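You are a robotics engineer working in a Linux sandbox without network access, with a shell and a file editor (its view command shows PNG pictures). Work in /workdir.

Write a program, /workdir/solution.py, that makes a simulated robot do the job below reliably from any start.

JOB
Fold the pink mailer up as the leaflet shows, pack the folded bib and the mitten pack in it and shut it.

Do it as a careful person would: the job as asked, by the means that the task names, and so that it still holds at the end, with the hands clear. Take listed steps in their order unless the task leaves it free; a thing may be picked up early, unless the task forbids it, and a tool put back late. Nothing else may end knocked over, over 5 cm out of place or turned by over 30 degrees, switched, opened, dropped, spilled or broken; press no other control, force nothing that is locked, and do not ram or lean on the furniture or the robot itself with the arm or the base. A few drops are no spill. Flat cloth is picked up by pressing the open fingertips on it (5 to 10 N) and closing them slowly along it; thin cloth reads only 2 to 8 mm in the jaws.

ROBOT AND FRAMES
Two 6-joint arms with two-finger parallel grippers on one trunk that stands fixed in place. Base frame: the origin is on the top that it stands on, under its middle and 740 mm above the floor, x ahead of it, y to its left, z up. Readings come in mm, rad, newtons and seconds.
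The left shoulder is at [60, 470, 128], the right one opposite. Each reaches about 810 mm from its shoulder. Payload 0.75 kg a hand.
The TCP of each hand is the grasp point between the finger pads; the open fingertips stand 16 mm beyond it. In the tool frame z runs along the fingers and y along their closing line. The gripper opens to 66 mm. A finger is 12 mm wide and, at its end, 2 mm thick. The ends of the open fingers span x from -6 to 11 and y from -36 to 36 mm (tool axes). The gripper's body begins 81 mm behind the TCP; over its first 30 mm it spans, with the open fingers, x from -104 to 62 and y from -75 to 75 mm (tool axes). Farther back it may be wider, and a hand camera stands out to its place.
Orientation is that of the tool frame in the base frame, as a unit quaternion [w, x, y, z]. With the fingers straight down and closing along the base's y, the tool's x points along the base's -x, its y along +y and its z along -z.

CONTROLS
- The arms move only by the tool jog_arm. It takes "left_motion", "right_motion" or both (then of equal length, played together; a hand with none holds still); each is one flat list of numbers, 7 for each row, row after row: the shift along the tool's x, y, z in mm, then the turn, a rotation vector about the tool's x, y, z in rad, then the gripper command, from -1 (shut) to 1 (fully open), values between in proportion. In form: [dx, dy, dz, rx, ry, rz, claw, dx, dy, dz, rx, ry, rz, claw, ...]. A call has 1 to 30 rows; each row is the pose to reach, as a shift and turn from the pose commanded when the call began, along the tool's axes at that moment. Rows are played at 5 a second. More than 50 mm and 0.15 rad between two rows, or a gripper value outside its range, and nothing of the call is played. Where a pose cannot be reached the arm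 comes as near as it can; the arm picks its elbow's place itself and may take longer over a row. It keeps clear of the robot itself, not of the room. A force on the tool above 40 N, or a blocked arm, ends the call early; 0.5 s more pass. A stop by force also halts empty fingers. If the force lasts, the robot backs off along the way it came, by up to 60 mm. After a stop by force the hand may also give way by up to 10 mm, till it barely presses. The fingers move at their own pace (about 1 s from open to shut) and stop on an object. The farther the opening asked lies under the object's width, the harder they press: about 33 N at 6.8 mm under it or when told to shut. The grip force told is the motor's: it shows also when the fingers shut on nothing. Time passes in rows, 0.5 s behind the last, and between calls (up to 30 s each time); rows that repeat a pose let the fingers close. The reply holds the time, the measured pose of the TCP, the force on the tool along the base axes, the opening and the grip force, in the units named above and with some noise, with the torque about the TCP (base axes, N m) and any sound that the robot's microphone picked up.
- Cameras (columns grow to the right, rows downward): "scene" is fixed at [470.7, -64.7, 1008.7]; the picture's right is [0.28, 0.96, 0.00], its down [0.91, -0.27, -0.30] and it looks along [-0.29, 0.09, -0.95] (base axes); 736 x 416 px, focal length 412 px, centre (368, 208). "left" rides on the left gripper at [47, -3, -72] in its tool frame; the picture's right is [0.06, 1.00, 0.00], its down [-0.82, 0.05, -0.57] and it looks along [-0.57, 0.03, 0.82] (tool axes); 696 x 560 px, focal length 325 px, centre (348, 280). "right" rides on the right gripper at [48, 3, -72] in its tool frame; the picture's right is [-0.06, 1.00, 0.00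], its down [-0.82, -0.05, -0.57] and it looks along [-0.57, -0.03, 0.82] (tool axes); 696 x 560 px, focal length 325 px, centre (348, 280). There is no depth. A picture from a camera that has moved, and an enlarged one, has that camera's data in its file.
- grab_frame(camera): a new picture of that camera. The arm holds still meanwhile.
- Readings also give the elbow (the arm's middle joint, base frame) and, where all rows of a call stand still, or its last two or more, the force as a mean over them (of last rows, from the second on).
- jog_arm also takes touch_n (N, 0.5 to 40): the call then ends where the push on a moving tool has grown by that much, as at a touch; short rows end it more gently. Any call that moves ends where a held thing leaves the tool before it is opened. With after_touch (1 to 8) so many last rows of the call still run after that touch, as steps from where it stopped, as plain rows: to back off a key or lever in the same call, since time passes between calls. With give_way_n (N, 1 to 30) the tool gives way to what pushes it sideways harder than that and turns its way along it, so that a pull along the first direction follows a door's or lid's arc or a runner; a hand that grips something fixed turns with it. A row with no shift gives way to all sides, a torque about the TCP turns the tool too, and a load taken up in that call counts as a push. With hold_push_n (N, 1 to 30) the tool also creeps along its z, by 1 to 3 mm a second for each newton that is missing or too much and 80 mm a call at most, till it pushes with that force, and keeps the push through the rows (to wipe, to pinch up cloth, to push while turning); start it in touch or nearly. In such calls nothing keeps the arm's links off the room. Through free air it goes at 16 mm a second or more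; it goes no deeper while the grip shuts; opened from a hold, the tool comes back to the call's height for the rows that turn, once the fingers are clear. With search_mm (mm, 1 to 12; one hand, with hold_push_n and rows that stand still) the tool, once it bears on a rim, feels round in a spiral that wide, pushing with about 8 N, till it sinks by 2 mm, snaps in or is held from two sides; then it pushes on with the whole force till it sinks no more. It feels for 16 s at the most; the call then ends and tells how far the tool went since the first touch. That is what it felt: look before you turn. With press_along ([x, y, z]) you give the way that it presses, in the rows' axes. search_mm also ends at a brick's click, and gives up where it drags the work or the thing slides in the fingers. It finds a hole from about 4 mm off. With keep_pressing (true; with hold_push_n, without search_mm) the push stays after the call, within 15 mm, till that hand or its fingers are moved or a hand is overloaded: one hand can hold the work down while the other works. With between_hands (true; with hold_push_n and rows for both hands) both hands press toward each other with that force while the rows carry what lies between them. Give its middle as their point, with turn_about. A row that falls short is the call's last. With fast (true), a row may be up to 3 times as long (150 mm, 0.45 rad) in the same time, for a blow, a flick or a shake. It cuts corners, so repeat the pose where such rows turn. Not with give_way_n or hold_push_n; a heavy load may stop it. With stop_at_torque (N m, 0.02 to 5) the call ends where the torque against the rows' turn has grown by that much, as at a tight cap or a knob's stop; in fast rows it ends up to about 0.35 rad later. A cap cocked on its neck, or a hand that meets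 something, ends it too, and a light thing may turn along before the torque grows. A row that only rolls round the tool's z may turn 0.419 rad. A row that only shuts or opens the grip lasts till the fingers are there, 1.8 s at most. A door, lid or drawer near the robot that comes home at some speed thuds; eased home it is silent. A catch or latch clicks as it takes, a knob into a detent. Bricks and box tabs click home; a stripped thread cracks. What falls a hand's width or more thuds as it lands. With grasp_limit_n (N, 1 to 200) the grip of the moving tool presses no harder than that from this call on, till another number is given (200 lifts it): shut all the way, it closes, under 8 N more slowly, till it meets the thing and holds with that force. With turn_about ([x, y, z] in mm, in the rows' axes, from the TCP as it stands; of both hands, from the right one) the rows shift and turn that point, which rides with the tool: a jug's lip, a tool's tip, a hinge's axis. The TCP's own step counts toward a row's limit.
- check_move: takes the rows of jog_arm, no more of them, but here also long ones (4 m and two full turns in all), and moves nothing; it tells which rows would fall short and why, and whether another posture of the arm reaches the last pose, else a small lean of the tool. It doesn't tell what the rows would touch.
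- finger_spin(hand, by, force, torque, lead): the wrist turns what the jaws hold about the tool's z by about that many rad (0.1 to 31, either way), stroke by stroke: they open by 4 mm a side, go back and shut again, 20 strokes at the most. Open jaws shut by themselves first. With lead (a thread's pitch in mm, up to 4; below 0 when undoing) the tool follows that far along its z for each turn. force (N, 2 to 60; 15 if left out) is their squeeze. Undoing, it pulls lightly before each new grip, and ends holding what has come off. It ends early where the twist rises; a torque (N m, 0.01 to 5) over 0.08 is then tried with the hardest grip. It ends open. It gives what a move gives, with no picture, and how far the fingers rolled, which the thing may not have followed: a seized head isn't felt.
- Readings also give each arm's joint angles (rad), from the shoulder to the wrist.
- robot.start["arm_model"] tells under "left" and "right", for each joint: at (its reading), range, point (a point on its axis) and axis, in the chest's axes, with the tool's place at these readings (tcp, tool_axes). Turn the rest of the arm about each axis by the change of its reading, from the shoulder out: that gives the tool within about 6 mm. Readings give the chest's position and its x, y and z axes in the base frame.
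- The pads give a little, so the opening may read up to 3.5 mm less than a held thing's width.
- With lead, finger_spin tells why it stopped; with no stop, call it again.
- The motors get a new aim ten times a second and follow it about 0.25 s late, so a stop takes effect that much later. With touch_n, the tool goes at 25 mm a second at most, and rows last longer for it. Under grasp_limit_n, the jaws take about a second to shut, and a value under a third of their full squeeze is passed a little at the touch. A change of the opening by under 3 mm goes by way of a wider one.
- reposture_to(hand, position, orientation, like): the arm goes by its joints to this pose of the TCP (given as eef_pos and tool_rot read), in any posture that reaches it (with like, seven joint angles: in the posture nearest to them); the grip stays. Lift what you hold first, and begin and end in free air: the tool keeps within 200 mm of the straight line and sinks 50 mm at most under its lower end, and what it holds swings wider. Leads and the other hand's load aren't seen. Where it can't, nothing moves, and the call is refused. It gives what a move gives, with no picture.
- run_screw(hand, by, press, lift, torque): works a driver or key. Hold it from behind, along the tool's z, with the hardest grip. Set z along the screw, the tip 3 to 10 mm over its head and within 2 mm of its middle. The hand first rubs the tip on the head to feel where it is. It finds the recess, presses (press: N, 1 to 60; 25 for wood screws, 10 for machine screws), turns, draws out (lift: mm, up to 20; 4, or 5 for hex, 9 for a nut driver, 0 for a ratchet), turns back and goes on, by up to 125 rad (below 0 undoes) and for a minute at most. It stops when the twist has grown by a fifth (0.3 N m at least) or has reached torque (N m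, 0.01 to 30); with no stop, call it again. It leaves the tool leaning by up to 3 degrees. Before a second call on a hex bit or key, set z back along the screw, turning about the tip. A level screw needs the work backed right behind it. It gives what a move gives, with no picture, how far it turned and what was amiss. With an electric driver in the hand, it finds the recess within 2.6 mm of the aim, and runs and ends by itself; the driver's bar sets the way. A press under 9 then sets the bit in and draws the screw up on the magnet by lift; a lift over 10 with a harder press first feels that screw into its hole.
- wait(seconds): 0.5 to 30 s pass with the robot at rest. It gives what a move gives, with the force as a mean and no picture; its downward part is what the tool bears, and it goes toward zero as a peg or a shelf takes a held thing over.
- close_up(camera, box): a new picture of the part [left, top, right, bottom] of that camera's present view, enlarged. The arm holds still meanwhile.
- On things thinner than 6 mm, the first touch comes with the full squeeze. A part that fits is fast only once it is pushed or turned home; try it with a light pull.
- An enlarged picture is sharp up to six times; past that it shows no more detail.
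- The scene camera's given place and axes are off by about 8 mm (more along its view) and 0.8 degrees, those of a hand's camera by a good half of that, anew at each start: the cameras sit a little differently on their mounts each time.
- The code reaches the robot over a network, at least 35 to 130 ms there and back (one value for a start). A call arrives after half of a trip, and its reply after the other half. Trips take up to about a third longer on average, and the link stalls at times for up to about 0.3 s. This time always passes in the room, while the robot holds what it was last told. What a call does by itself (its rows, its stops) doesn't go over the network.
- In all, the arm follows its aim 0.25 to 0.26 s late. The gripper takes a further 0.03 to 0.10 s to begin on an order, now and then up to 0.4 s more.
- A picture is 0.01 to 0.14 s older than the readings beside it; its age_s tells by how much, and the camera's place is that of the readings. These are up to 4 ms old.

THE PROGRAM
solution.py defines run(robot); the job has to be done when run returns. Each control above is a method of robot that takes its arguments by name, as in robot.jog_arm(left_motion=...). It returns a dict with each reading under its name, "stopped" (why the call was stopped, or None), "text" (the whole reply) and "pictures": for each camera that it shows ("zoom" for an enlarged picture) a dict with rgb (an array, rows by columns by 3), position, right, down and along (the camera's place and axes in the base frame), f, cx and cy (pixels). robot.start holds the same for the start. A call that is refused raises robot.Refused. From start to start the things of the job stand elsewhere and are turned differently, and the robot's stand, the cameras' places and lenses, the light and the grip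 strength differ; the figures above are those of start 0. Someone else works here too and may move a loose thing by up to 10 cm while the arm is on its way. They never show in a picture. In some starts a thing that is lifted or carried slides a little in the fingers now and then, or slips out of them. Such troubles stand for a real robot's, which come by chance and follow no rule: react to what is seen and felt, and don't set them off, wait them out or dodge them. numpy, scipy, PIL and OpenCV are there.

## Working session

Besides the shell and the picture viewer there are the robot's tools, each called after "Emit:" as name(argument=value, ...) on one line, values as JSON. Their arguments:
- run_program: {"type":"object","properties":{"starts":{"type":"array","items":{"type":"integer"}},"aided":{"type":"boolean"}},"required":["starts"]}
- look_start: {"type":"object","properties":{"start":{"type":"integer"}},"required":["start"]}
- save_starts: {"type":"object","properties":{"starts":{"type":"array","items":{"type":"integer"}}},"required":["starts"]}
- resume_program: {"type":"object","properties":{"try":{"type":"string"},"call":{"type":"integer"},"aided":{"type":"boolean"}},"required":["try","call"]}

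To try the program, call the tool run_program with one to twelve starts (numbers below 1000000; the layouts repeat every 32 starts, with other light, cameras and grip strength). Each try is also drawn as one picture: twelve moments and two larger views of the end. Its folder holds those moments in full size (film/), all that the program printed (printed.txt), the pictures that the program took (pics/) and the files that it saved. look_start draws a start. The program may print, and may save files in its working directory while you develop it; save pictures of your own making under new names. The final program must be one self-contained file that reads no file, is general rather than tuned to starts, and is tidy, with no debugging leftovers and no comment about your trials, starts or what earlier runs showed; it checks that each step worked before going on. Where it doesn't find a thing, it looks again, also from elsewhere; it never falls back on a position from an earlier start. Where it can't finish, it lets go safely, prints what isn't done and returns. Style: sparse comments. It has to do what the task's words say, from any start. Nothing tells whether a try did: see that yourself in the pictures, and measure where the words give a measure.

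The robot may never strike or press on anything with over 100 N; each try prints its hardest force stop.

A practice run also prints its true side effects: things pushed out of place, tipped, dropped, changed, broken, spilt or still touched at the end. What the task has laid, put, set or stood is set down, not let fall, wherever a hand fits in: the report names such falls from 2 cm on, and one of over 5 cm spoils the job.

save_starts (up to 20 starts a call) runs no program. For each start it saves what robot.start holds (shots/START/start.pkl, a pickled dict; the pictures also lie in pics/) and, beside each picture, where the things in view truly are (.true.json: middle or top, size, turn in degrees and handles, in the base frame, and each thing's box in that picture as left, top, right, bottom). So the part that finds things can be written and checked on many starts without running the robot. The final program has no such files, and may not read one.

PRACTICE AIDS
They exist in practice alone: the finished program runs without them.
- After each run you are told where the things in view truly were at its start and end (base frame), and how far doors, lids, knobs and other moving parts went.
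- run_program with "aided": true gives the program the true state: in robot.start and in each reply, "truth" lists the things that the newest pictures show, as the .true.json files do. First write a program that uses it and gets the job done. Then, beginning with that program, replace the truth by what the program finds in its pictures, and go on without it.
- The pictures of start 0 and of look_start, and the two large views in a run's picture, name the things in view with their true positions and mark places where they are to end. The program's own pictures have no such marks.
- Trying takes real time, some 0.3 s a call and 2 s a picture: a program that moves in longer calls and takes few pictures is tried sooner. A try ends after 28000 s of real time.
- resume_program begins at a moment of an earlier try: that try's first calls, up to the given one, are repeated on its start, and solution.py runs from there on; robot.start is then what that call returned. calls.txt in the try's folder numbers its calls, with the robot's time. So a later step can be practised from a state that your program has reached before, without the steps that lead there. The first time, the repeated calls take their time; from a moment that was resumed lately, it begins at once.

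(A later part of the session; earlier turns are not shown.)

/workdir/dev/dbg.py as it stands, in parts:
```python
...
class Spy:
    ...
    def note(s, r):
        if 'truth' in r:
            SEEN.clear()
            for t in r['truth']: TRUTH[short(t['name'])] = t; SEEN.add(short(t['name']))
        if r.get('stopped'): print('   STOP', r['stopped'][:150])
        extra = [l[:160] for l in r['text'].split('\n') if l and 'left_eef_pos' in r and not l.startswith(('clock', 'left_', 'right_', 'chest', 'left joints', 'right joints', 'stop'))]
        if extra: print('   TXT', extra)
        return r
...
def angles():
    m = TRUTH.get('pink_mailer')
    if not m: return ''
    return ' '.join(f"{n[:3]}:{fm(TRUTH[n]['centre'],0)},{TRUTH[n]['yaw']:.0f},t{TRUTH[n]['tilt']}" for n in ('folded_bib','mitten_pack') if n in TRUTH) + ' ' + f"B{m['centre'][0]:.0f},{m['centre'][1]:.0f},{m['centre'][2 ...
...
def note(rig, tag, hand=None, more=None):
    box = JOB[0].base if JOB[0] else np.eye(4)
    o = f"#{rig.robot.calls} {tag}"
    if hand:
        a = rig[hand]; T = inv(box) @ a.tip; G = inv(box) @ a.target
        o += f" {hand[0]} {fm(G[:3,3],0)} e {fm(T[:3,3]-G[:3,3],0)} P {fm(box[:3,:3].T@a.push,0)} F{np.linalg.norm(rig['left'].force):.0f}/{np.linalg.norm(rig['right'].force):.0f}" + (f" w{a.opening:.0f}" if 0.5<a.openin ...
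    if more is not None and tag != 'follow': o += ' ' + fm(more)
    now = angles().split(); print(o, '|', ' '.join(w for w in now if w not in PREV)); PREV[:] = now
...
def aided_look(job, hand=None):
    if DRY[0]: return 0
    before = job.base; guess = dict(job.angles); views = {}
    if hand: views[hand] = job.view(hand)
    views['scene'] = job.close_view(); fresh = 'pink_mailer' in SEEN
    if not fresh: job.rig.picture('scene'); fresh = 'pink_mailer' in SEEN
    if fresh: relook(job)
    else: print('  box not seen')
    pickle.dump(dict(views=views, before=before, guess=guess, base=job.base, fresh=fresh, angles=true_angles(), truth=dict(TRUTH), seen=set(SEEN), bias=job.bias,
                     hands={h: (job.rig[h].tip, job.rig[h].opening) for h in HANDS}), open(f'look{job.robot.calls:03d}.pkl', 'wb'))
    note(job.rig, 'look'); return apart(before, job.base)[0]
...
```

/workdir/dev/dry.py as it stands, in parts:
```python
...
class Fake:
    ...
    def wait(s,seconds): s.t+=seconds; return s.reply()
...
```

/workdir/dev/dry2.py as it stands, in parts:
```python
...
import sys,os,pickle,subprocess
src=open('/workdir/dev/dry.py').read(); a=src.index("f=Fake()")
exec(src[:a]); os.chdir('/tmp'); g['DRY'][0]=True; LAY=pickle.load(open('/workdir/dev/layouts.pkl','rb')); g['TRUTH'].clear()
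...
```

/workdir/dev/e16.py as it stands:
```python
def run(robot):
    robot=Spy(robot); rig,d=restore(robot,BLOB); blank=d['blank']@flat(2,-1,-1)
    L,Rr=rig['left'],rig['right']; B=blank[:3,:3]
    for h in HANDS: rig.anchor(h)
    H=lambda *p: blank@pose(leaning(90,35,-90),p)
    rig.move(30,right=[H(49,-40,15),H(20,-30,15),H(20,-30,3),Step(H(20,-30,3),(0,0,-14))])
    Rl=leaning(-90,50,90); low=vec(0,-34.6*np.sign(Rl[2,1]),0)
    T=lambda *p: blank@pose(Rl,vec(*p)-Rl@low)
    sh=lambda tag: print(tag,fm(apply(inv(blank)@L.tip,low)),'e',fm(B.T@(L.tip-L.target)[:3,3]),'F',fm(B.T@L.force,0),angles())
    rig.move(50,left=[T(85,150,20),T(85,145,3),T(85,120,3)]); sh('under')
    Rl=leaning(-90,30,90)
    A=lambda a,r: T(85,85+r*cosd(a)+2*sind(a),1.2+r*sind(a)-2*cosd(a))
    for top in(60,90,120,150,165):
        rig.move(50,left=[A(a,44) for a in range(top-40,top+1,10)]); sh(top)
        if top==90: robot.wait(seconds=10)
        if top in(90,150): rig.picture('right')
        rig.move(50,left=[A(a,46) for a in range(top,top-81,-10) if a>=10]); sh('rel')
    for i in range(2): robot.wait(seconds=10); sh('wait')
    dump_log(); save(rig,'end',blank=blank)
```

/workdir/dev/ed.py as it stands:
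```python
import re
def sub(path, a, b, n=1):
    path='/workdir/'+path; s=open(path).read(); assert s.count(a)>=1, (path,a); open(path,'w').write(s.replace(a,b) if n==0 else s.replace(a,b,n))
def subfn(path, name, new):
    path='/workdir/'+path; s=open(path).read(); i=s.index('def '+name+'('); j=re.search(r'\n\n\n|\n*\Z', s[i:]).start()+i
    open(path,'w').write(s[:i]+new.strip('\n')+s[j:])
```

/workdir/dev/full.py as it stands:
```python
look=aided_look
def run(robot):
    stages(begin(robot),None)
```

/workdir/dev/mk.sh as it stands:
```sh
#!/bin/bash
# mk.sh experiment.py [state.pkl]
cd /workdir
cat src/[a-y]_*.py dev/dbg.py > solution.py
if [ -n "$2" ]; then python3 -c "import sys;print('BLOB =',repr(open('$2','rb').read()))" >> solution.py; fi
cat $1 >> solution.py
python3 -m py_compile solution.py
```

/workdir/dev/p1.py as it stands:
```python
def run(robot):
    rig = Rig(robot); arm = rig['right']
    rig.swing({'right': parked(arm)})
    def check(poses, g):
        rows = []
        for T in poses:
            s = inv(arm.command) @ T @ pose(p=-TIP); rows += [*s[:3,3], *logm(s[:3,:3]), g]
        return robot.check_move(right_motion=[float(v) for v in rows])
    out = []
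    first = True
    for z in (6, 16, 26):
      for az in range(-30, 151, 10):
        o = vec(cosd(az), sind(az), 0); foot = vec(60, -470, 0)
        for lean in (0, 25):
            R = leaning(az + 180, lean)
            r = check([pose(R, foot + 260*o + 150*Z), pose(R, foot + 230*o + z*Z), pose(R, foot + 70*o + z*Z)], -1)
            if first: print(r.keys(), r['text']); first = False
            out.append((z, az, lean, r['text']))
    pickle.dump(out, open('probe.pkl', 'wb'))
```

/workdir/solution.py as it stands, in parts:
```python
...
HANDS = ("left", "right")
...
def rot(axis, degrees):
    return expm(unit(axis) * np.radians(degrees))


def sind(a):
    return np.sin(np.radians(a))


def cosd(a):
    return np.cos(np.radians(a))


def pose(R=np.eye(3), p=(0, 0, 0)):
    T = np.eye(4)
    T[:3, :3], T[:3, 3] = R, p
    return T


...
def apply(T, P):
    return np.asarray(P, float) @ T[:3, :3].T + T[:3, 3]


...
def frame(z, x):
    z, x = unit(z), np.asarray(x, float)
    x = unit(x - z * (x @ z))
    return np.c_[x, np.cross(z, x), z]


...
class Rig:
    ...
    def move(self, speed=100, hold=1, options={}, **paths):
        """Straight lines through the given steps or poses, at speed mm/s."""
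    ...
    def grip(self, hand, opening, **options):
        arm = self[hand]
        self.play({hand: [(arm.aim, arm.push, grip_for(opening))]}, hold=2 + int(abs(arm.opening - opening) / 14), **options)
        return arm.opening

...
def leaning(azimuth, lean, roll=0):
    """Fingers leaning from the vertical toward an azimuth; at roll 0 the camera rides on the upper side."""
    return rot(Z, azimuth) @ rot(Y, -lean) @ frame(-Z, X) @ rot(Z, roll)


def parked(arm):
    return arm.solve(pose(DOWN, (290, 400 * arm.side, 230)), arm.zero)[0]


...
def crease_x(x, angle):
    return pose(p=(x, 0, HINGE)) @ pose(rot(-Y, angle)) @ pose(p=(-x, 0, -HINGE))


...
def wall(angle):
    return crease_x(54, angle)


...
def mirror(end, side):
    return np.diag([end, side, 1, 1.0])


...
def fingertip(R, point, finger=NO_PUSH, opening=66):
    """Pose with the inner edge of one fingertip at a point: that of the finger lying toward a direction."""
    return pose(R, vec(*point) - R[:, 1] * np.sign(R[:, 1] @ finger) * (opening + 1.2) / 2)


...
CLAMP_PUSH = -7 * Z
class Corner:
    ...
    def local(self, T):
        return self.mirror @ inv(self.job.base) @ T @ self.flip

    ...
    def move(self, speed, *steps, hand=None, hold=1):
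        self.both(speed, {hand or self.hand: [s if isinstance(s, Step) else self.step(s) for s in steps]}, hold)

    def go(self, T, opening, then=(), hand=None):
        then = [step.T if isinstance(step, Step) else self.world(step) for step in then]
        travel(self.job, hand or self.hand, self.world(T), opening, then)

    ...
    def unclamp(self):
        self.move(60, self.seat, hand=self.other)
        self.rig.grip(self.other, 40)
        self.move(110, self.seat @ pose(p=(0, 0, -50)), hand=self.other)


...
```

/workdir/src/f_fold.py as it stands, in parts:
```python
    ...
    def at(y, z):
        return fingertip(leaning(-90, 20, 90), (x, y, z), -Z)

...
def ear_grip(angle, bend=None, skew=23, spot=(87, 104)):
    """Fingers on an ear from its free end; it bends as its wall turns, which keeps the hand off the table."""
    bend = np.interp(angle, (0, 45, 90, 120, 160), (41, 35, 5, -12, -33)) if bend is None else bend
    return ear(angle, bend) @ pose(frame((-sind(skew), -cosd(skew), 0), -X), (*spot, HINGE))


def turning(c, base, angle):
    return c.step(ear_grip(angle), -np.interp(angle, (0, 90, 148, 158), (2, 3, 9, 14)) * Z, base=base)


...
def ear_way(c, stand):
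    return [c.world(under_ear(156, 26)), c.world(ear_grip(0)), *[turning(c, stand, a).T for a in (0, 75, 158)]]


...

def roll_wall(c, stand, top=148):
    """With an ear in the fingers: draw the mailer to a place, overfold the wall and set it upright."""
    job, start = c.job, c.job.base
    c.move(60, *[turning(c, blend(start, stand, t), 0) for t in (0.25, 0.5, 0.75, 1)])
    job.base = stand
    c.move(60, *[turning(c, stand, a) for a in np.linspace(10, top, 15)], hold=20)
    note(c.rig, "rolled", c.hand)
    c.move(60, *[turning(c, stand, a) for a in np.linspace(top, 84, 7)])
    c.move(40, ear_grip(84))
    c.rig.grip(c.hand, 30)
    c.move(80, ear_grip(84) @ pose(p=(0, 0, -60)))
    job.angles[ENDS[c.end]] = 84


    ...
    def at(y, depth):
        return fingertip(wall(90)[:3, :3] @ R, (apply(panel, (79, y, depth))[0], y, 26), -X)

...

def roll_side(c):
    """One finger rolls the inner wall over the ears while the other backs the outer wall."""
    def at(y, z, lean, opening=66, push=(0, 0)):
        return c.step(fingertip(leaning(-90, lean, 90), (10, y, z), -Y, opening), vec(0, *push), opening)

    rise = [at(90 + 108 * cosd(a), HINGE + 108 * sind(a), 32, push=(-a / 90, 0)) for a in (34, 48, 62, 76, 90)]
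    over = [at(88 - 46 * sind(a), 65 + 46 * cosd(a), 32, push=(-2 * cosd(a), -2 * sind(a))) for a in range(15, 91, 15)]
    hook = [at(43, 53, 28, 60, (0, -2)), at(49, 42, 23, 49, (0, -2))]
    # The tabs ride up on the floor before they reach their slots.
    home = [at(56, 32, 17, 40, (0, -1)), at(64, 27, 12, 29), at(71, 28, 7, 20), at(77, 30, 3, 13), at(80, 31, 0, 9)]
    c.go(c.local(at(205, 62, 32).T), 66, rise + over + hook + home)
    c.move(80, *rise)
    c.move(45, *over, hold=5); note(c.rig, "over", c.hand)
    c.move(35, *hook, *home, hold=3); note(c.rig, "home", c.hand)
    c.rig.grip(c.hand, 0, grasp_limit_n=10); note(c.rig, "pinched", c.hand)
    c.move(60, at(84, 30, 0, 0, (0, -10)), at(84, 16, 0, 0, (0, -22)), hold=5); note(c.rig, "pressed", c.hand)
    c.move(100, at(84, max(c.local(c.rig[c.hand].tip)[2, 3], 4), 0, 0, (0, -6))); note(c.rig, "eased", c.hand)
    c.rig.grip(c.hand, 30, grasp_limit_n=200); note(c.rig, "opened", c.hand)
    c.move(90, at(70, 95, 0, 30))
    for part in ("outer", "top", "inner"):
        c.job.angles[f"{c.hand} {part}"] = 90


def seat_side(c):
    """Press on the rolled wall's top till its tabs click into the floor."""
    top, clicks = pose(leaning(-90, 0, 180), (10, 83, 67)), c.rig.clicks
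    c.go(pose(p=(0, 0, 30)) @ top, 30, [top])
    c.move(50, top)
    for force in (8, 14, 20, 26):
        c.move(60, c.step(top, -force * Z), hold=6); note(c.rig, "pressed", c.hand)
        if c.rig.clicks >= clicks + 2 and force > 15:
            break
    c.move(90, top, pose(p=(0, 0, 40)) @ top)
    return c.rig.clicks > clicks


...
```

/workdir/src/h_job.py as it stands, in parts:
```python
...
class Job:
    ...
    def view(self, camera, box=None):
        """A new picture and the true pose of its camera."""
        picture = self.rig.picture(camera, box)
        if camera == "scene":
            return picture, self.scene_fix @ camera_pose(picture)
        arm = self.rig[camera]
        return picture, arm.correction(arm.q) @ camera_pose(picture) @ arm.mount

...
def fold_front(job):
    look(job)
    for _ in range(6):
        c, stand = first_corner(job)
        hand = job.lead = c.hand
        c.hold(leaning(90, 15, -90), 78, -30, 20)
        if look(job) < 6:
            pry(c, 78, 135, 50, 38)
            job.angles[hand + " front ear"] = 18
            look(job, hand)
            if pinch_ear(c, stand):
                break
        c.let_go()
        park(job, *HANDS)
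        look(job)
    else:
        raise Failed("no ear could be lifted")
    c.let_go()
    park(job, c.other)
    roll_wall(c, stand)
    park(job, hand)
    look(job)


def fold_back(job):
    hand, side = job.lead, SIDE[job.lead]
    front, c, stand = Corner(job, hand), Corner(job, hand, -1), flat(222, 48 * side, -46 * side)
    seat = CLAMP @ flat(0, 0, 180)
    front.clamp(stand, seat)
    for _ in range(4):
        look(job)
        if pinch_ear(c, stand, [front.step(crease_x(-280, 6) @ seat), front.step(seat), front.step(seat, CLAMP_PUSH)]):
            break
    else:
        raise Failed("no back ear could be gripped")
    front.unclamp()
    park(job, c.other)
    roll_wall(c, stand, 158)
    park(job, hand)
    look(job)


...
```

```bash
cd /workdir; cut -c1-200 runs/052_start10/log.txt | grep -v "^saved" | grep -vE "look \| $"
```

```text
   TXT ['2.36 times; it has an f, cx and cy of its own']
  restore left 0.2
  restore right 0.5
#4 clamped l 54,30,32 e 0,-2,0 P 0,0,0 F5/2 w2 | fol:235,-452,9,0,t0 mit:225,452,9,1,t0 B205,-2,2 11° Lback_ear=1 Lfront_ear=2 Llid_wing=1 Rfront_ear=-7 front=89
  relook off 3.1,-2.7 0.1
#6 look | B222,-48,2 46° front=90
#10 lifted l 49,30,67 e -1,0,-1 P 0,0,0 F4/2 w2 | B218,-49,30 t7 back=1 front=89
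#13 under r -87,-99,14 e 2,-1,2 P 0,0,0 F10/5 w36 | B217,-48,5 t3 Lback_ear=10 Router=1 front=92 lid=0
#14 pinched r -87,-99,14 e 1,1,2 P 0,0,0 F10/4 w2 | B218,-47,2 Lback_ear=40 front=89 lid=1
#22 rolled r -27,-101,23 e -4,-4,1 P 0,0,-14 F0/27 w5 | B225,-45,3 48° t1 Lback_ear=-25 Louter=2 Rback_ear=-26 back=147 front=84
  relook off 15.1,-15.4 -10.9
#30 look | B205,-52,2 57° Lback_ear=-1 Louter=1 Ltop=1 Rback_ear=-11 back=80 front=83
#33 clamped r 54,-30,32 e -2,0,-2 P 0,0,0 F1/5 w2 | B204,-55,2 back=79 front=89
  relook off 3.6,4.7 0.1
#35 look | B215,-4,2 -6° back=78 front=90
#42 squeezed l 50,64,31 e -2,0,-1 P 0,0,0 F4/2 w11 | B212,-5,2 -5° Rfront_ear=159 front=89
  relook off 2.9,1.3 -1.0
#47 look | Rfront_ear=94
#56 squeezed l -51,64,32 e 2,0,1 P 0,0,0 F3/2 w10 | B213,-6,2 Rback_ear=161 Rlid_wing=1 back=88 front=90
#61 look | B214,-5,2 -6° Rback_ear=93 back=82
#69 look | B213,-4,2 Louter=1 Rfront_ear=93 front=84
#72 clamped l 54,30,32 e 1,-2,0 P 0,0,0 F5/2 w2 | B212,-5,2 back=81 front=90
  relook off 4.0,-1.1 0.1
#74 look | B215,1,2 6° back=80
#81 squeezed r 49,-64,31 e -2,1,0 P 0,0,0 F5/3 w11 | B213,3,2 5° Lfront_ear=159
#86 look | Lfront_ear=92
#95 squeezed r -51,-64,32 e 2,-1,1 P 0,0,0 F4/2 w11 | B213,4,2 6° Lback_ear=158 back=89
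#100 look | B214,3,2 7° Lback_ear=93 back=84
#108 look | back=83 front=84
#111 clamped r 54,-30,32 e -1,1,-2 P 0,0,0 F2/5 w2 | B212,3,2 back=82 front=90
  relook off 1.8,2.5 0.1
#113 look | B217,-2,2 -6° back=81
#115 lifted r 56,-33,45 e 1,0,0 P 0,0,0 F3/7 w2 | B217,-2,15 -5° t6 Louter=3 front=81
#117 under l 20,173,67 e -1,-1,0 P 0,0,1 F5/8 | B217,-3,2 -6° Louter=1 Rinner=6 Router=16 Rtop=7 back=80 front=90
#118 raised l 20,59,124 e 0,-2,0 P 0,-1,0 F6/8 | Router=86 Rtop=6
#119 off l 20,226,74 e 0,0,0 P 0,0,0 F5/8 | Rinner=1 Router=44 Rtop=1
#124 over l 10,70,47 e 0,0,-1 P 0,0,-2 F4/9 | Rback_ear=94 Rinner=24 Router=90 Rtop=72
   STOP stopped in row 16 (left hand): the held thing left the tool; the commanded pose is now the measured one
#126 home l 10,85,31 e 0,-1,-1 P 0,0,0 F6/6 w9 | B216,-4,2 Rback_ear=90 Rfront_ear=90 Rinner=113 Rtop=66 back=81
#127 pinched l 10,85,31 e 0,-1,-1 P 0,0,0 F4/4 w8 | Rinner=114 back=82
#128 pressed l 10,85,16 e -3,0,-12 P 0,0,-22 F14/7 w9 | B215,-4,2 Louter=0 Rinner=108 Rtop=72
#129 eased l 10,85,4 e -3,0,-2 P 0,0,-6 F14/4 w9 | Rinner=106 Rtop=74
#130 opened l 10,85,4 e -2,5,-2 P 0,0,-6 F20/4 w28 | B216,-7,2 Rinner=107 Rtop=72
  relook off 0.6,4.1 0.0
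   TXT ['heard: click, click']
#138 pressed l 10,83,67 e 1,0,-1 P 0,0,-8 F12/4 w30 | Rinner=99 Rtop=80 back=83
#139 pressed l 10,83,67 e 1,0,-1 P 0,0,-14 F18/4 w30 | 
#140 pressed l 10,83,67 e 1,0,-1 P 0,0,-20 F21/4 w30 | Rinner=97 Rtop=83
#141 clicks 2.0 | Rinner=95 Rtop=84
#148 look | B215,-7,2 Louter=1
#151 clamped l 54,30,32 e 0,-2,1 P 0,0,0 F7/2 w2 | B214,-7,2 Louter=0
  relook off 2.9,-2.0 0.1
#153 look | B216,2,2 6°
#155 lifted l 56,33,45 e 1,0,-1 P 0,0,0 F7/4 w2 | B215,5,18 t5
#157 under r 20,-173,67 e -1,0,0 P 0,0,1 F9/6 | B216,3,2 7° Linner=6 Louter=16 Ltop=7
#158 raised r 20,-59,124 e -1,0,0 P 0,1,0 F10/5 | Linner=5 Louter=86 Ltop=6
#159 off r 20,-226,74 e -1,1,0 P 0,0,0 F10/4 | Linner=1 Louter=44 Ltop=1
#164 over r 10,-70,47 e 0,0,-2 P 0,0,-2 F9/4 | B216,2,2 Linner=11 Louter=90 Ltop=83
   STOP stopped in row 16 (right hand): the held thing left the tool; the commanded pose is now the measured one
#166 home r 10,-85,31 e -1,1,-1 P 0,0,0 F10/6 w9 | B213,4,2 t1 Lback_ear=90 Lfront_ear=90 Linner=110 Ltop=70
#167 pinched r 10,-85,31 e -2,2,-1 P 0,0,0 F9/6 w8 | B213,4,3
   TXT ['heard: click, click']
#168 pressed r 10,-85,16 e -5,2,-11 P 0,0,-22 F8/15 w9 | B213,5,2 Lback_ear=89 Linner=97 Ltop=84 back=84
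#169 eased r 10,-85,5 e -4,2,-3 P 0,0,-6 F8/12 w9 | Lback_ear=90
#170 opened r 10,-85,5 e -3,-5,-2 P 0,0,-6 F8/18 w28 | B214,7,2 Lback_ear=89 Ltop=83
  relook off 1.5,-4.2 0.0
#173 look | Ltop=82
#177 pressed r 10,-83,67 e 0,0,-1 P 0,0,-8 F7/12 w30 | B214,8,2
#178 pressed r 10,-83,67 e 0,0,-2 P 0,0,-14 F7/16 w30 | Lback_ear=90 Linner=94 Ltop=86
#179 pressed r 10,-83,67 e 0,0,-2 P 0,0,-20 F6/19 w30 | Lback_ear=89 Linner=92 Ltop=89
#180 pressed r 10,-83,67 e 0,0,-2 P 0,0,-26 F7/26 w30 | Linner=91
#181 clicks 2.0 | Ltop=88
#188 look | B213,9,2
#191 seen bib r -35,-460,86 e 0,0,0 P 0,0,0 F2/4 229.9,-454.4,0.8 | 
#193 seen bib r -35,-462,36 e 1,-1,0 P 0,0,0 F2/2 230.2,-454.0,1.5 | 
#195 gripped r -35,-462,7 e -1,1,-1 P 0,0,0 F1/4 w51 | fol:235,-453,9,0,t0
#196 carried r 25,-175,16 e 1,1,-1 P 0,0,0 F1/5 w51 | fol:260,-162,19,95,t0
#197 carried r 9,0,84 e 2,-1,-1 P 0,0,0 F1/8 w51 | fol:224,8,87,95,t9
#198 carried r -9,0,15 e 2,0,0 P 0,0,0 F2/4 w51 | fol:206,7,19,95,t9 B213,9,3 t1
#199 laid r -9,0,15 e 1,0,0 P 0,0,0 F1/2 w58 | fol:206,6,13,96,t1 B216,9,3 lid=-4
#203 look | fol:205,6,12,96,t0 B215,9,2 8° lid=-2
#208 seen mitten pack l 80,436,87 e 1,1,-1 P 0,0,0 F4/4 225.8,453.4,0.0 | 
#210 seen mitten pack l 76,438,36 e 0,1,1 P 0,0,0 F3/4 226.1,453.0,0.0 | 
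#212 gripped l 76,438,7 e -1,0,0 P 0,0,0 F2/3 w49 | mit:225,453,9,1,t0
#213 carried l 25,175,16 e -1,1,-1 P 0,0,0 F4/1 w49 | mit:212,186,18,-81,t0
#214 carried l 9,0,84 e 0,0,-1 P 0,0,0 F9/2 w49 | mit:223,10,86,-82,t9
#215 carried l -9,0,33 e 0,0,0 P 0,0,0 F3/2 w49 | mit:205,7,36,-81,t9
#216 laid l -9,0,33 e 0,0,-3 P 0,0,0 F3/3 w56 | fol:205,6,12,96,t1 mit:204,7,30,-81,t1 t1
#220 look | fol:204,6,12,96,t0 mit:203,7,29,-82,t0 B214,9,2
#225 clamped r 54,12,34 e 1,1,0 P 0,0,0 F3/5 w2 | fol:203,6,12,96,t0 mit:203,7,29,-81,t0 B213,9,2
#227 look | fol:223,-22,12,82,t0 mit:222,-21,29,-95,t0 B233,-22,2 -6°
#232 pinched l -80,50,200 e 0,-1,0 P 0,0,0 F3/5 w2 | fol:222,-24,12,82,t0 mit:222,-22,29,-95,t0 B233,-23,2
#234 turned l -44,50,165 e 3,0,0 P 0,0,0 F3/4 w2 | fol:221,-24,12,82,t0 mit:221,-22,29,-95,t0 B232,-23,2 tuck_flap=102
#239 look | mit:221,-22,29,-96,t0 lid=-1 tuck_flap=56
#246 squeezed l -63,50,115 e 4,0,0 P 0,0,0 F4/3 w12 | fol:224,-27,12,83,t0 mit:224,-26,29,-95,t0 B235,-27,2 Rlid_wing=160
  relook off -3.4,3.7 0.0
#251 look | Rlid_wing=94 lid=-1
#258 look | fol:223,-28,12,83,t0 mit:223,-27,29,-95,t0 B234,-28,2 Lback_ear=90
#261 clamped l 54,-12,34 e 0,-3,0 P 0,0,0 F3/2 w2 | fol:222,-28,12,83,t0 mit:222,-27,29,-95,t0 B233,-28,2
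  relook off 1.7,-2.9 0.1
#263 look | fol:222,21,12,95,t0 mit:221,22,29,-83,t0 B232,23,2 6°
#270 squeezed r -63,-50,115 e 4,-2,0 P 0,0,0 F5/4 w12 | fol:223,24,12,95,t0 mit:223,25,29,-83,t0 B234,27,2 7° Llid_wing=159
  relook off -2.5,-3.7 -1.0
#275 look | Llid_wing=93 lid=-1
#282 look | fol:224,25,12,96,t0 mit:223,27,29,-82,t0 B234,28,2 8°
#286 rim l 0,85,66 e 0,-2,1 P 0,0,-16 F14/2 | fol:224,24,12,96,t0 mit:223,25,29,-82,t0 B234,27,2 Rback_ear=91 Rfront_ear=91 Rinner=96
#290 steered r 18,30,116 e -1,0,4 P -3,0,-1 F14/5 w50 | back=91 lid=42 tuck_flap=116
#291 steered r 23,30,88 e -7,3,10 P -3,0,0 F14/8 w52 | lid=44 tuck_flap=121
   STOP stopped in row 5 (right hand): the held thing left the tool; the commanded pose is now the measured one
#294 pressed r 39,30,70 e -5,5,37 P 0,0,-8 F13/34 w49 | fol:227,26,12,98,t0 mit:226,28,29,-80,t0 B237,30,2 9° Rback_ear=90 Rfront_ear=90 front=83 lid=59 tuck_flap=97
#295 off r 40,30,111 e -6,3,3 P 0,0,0 F12/5 w50 | fol:227,27,12,98,t0 10° lid=54 tuck_flap=67
  relook off -46.9,45.0 1.0
#303 look | fol:275,-13,12,96,t0 mit:273,-12,29,-82,t0 B286,-11,2 7° lid=34
```

```bash
cd /workdir; ls runs/052_start10/film runs/052_start10/pics | tail -30; tail -22 runs/052_start10/calls.txt | tr '\n' ';'; cut -c1-200 runs/048_start4/printed.txt | tail -12; grep -n "def shut_lid" -A28 runs/048_start4/solution.py | cut -c1-170
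```

```text
367_left.json
367_left.png
377_left.json
377_left.png
378_zoom.json
378_zoom.png
380_zoom.json
380_zoom.png
385_zoom.json
385_zoom.png
397_left.json
397_left.png
398_zoom.json
398_zoom.png
409_left.json
409_left.png
410_zoom.json
410_zoom.png
418_zoom.json
418_zoom.png
423_zoom.json
423_zoom.png
434_right.json
434_right.png
435_zoom.json
435_zoom.png
443_zoom.json
443_zoom.png
465_zoom.json
465_zoom.png
392 942.0 s close_up;393 947.0 s reposture_to;394 948.5 s jog_arm;395 950.1 s jog_arm;396 954.0 s jog_arm;397 959.4 s jog_arm;398 961.0 s jog_arm;399 962.5 s jog_arm;400 967.1 s jog_arm;401 968.9 s jog_arm;402 970.5 s jog_arm;403 977.2 s jog_arm;404 978.2 s jog_arm;405 981.0 s jog_arm;406 984.7 s jog_arm;407 989.9 s jog_arm;408 990.7 s reposture_to;409 993.3 s jog_arm;410 994.2 s reposture_to;411 997.7 s reposture_to;412 999.1 s jog_arm;413 999.3 s close_up;              ~~~~~~~~~~~~~~~~~~~~~~~^^^^^^^^^^^^^^^^^^^^^^^^^^^^^^^^^^^^^^^^^^^^^^^^^^^^^^^^^^^^^^^^^
                                      like=np.insert(q, 2, 0).tolist()))
                                      ^^^^^^^^^^^^^^^^^^^^^^^^^^^^^^^^^
  File "solution.py", line 1124, in f
    def f(**k): s.calls += 1; return s.note(getattr(s._r, n)(**k))
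                                            ~~~~~~~~~~~~~~~~^^^^^
           ~~~~~~~~~~~~^^
Refused: it found no way there; nothing moved
1076:def shut_lid(c):
1077-    """The front finger pins the flap and steers it behind the front wall; the rear one then presses the lid home."""
1078-    back, opening = mirror(-1, 1) @ wall(c.job.angles["back"]), 50
1079-
1080-    def touch(panel, x, finger, lean, force, off):
1081-        point = apply(panel, (x, -30, -off)) + 2.4 * rot(Y, lean)[:, 2]
1082-        return c.step(fingertip(rot(Y, lean) @ leaning(-90, 28, 180), point, finger, opening), force * panel[:3, 2])
1083-
1084-    def on_flap(lid, flap, lean, force=0, off=0):
1085-        return touch(back @ crease_x(116.7, lid) @ crease_x(222.5, flap), 260, X, lean, force, off)
1086-
1087-    def on_lid(lid, lean, force=0, off=0):
1088-        return touch(back @ crease_x(116.7, lid), 186, -X, lean, force, off)
1089-
1090-    lid, flap = c.job.angles["lid"], c.job.angles["flap"]
1091-    steer = [on_flap(*way) for way in ((lid + 8, flap + 3, 8, 1.5), (max(lid + 12, 20), 68, 14, 2), (34, 82, 22, 3), (44, 94, 29, 3.5),
1092-                                       (53, 102, 34, 4), (60, 105, 36, 4), (66, 105, 36, 4), (70, 105, 36, 4))]
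1093-    press = [on_lid(72, 27, 4), on_lid(75, 12, 5), on_lid(82, 0, 6), on_lid(90, -8, 6), on_lid(97, -10, 8)]
1094-    rim = pose(leaning(EV('HA',90), EV('HL',45), EV('HR',90)), (EV('HX',0), -85, 65.5))
1095-    c.go(pose(p=(0, -15, 25)) @ rim, 0, [rim], hand=c.other)
1096-    c.move(40, rim, c.step(rim, -16 * Z), hand=c.other); note(c.rig, "rim", c.other)
1097-    c.go(c.local(on_flap(lid, flap, 5, off=22).T), opening, steer + press)
1098-    c.move(50, on_flap(lid, flap, 5))
1099-    for step in steer + press:
1100-        c.move(40, step); note(c.rig, "shut", c.hand)
1101-    c.job.robot.wait(seconds=5); note(c.rig, "held", c.hand)
1102-    c.move(40, on_lid(97, -10), on_lid(96, -10, off=40)); note(c.rig, "off", c.hand)
1103-    c.move(60, rim, pose(p=(0, -15, 25)) @ rim, hand=c.other)
1104-    c.job.angles.update(lid=95, flap=90)
```

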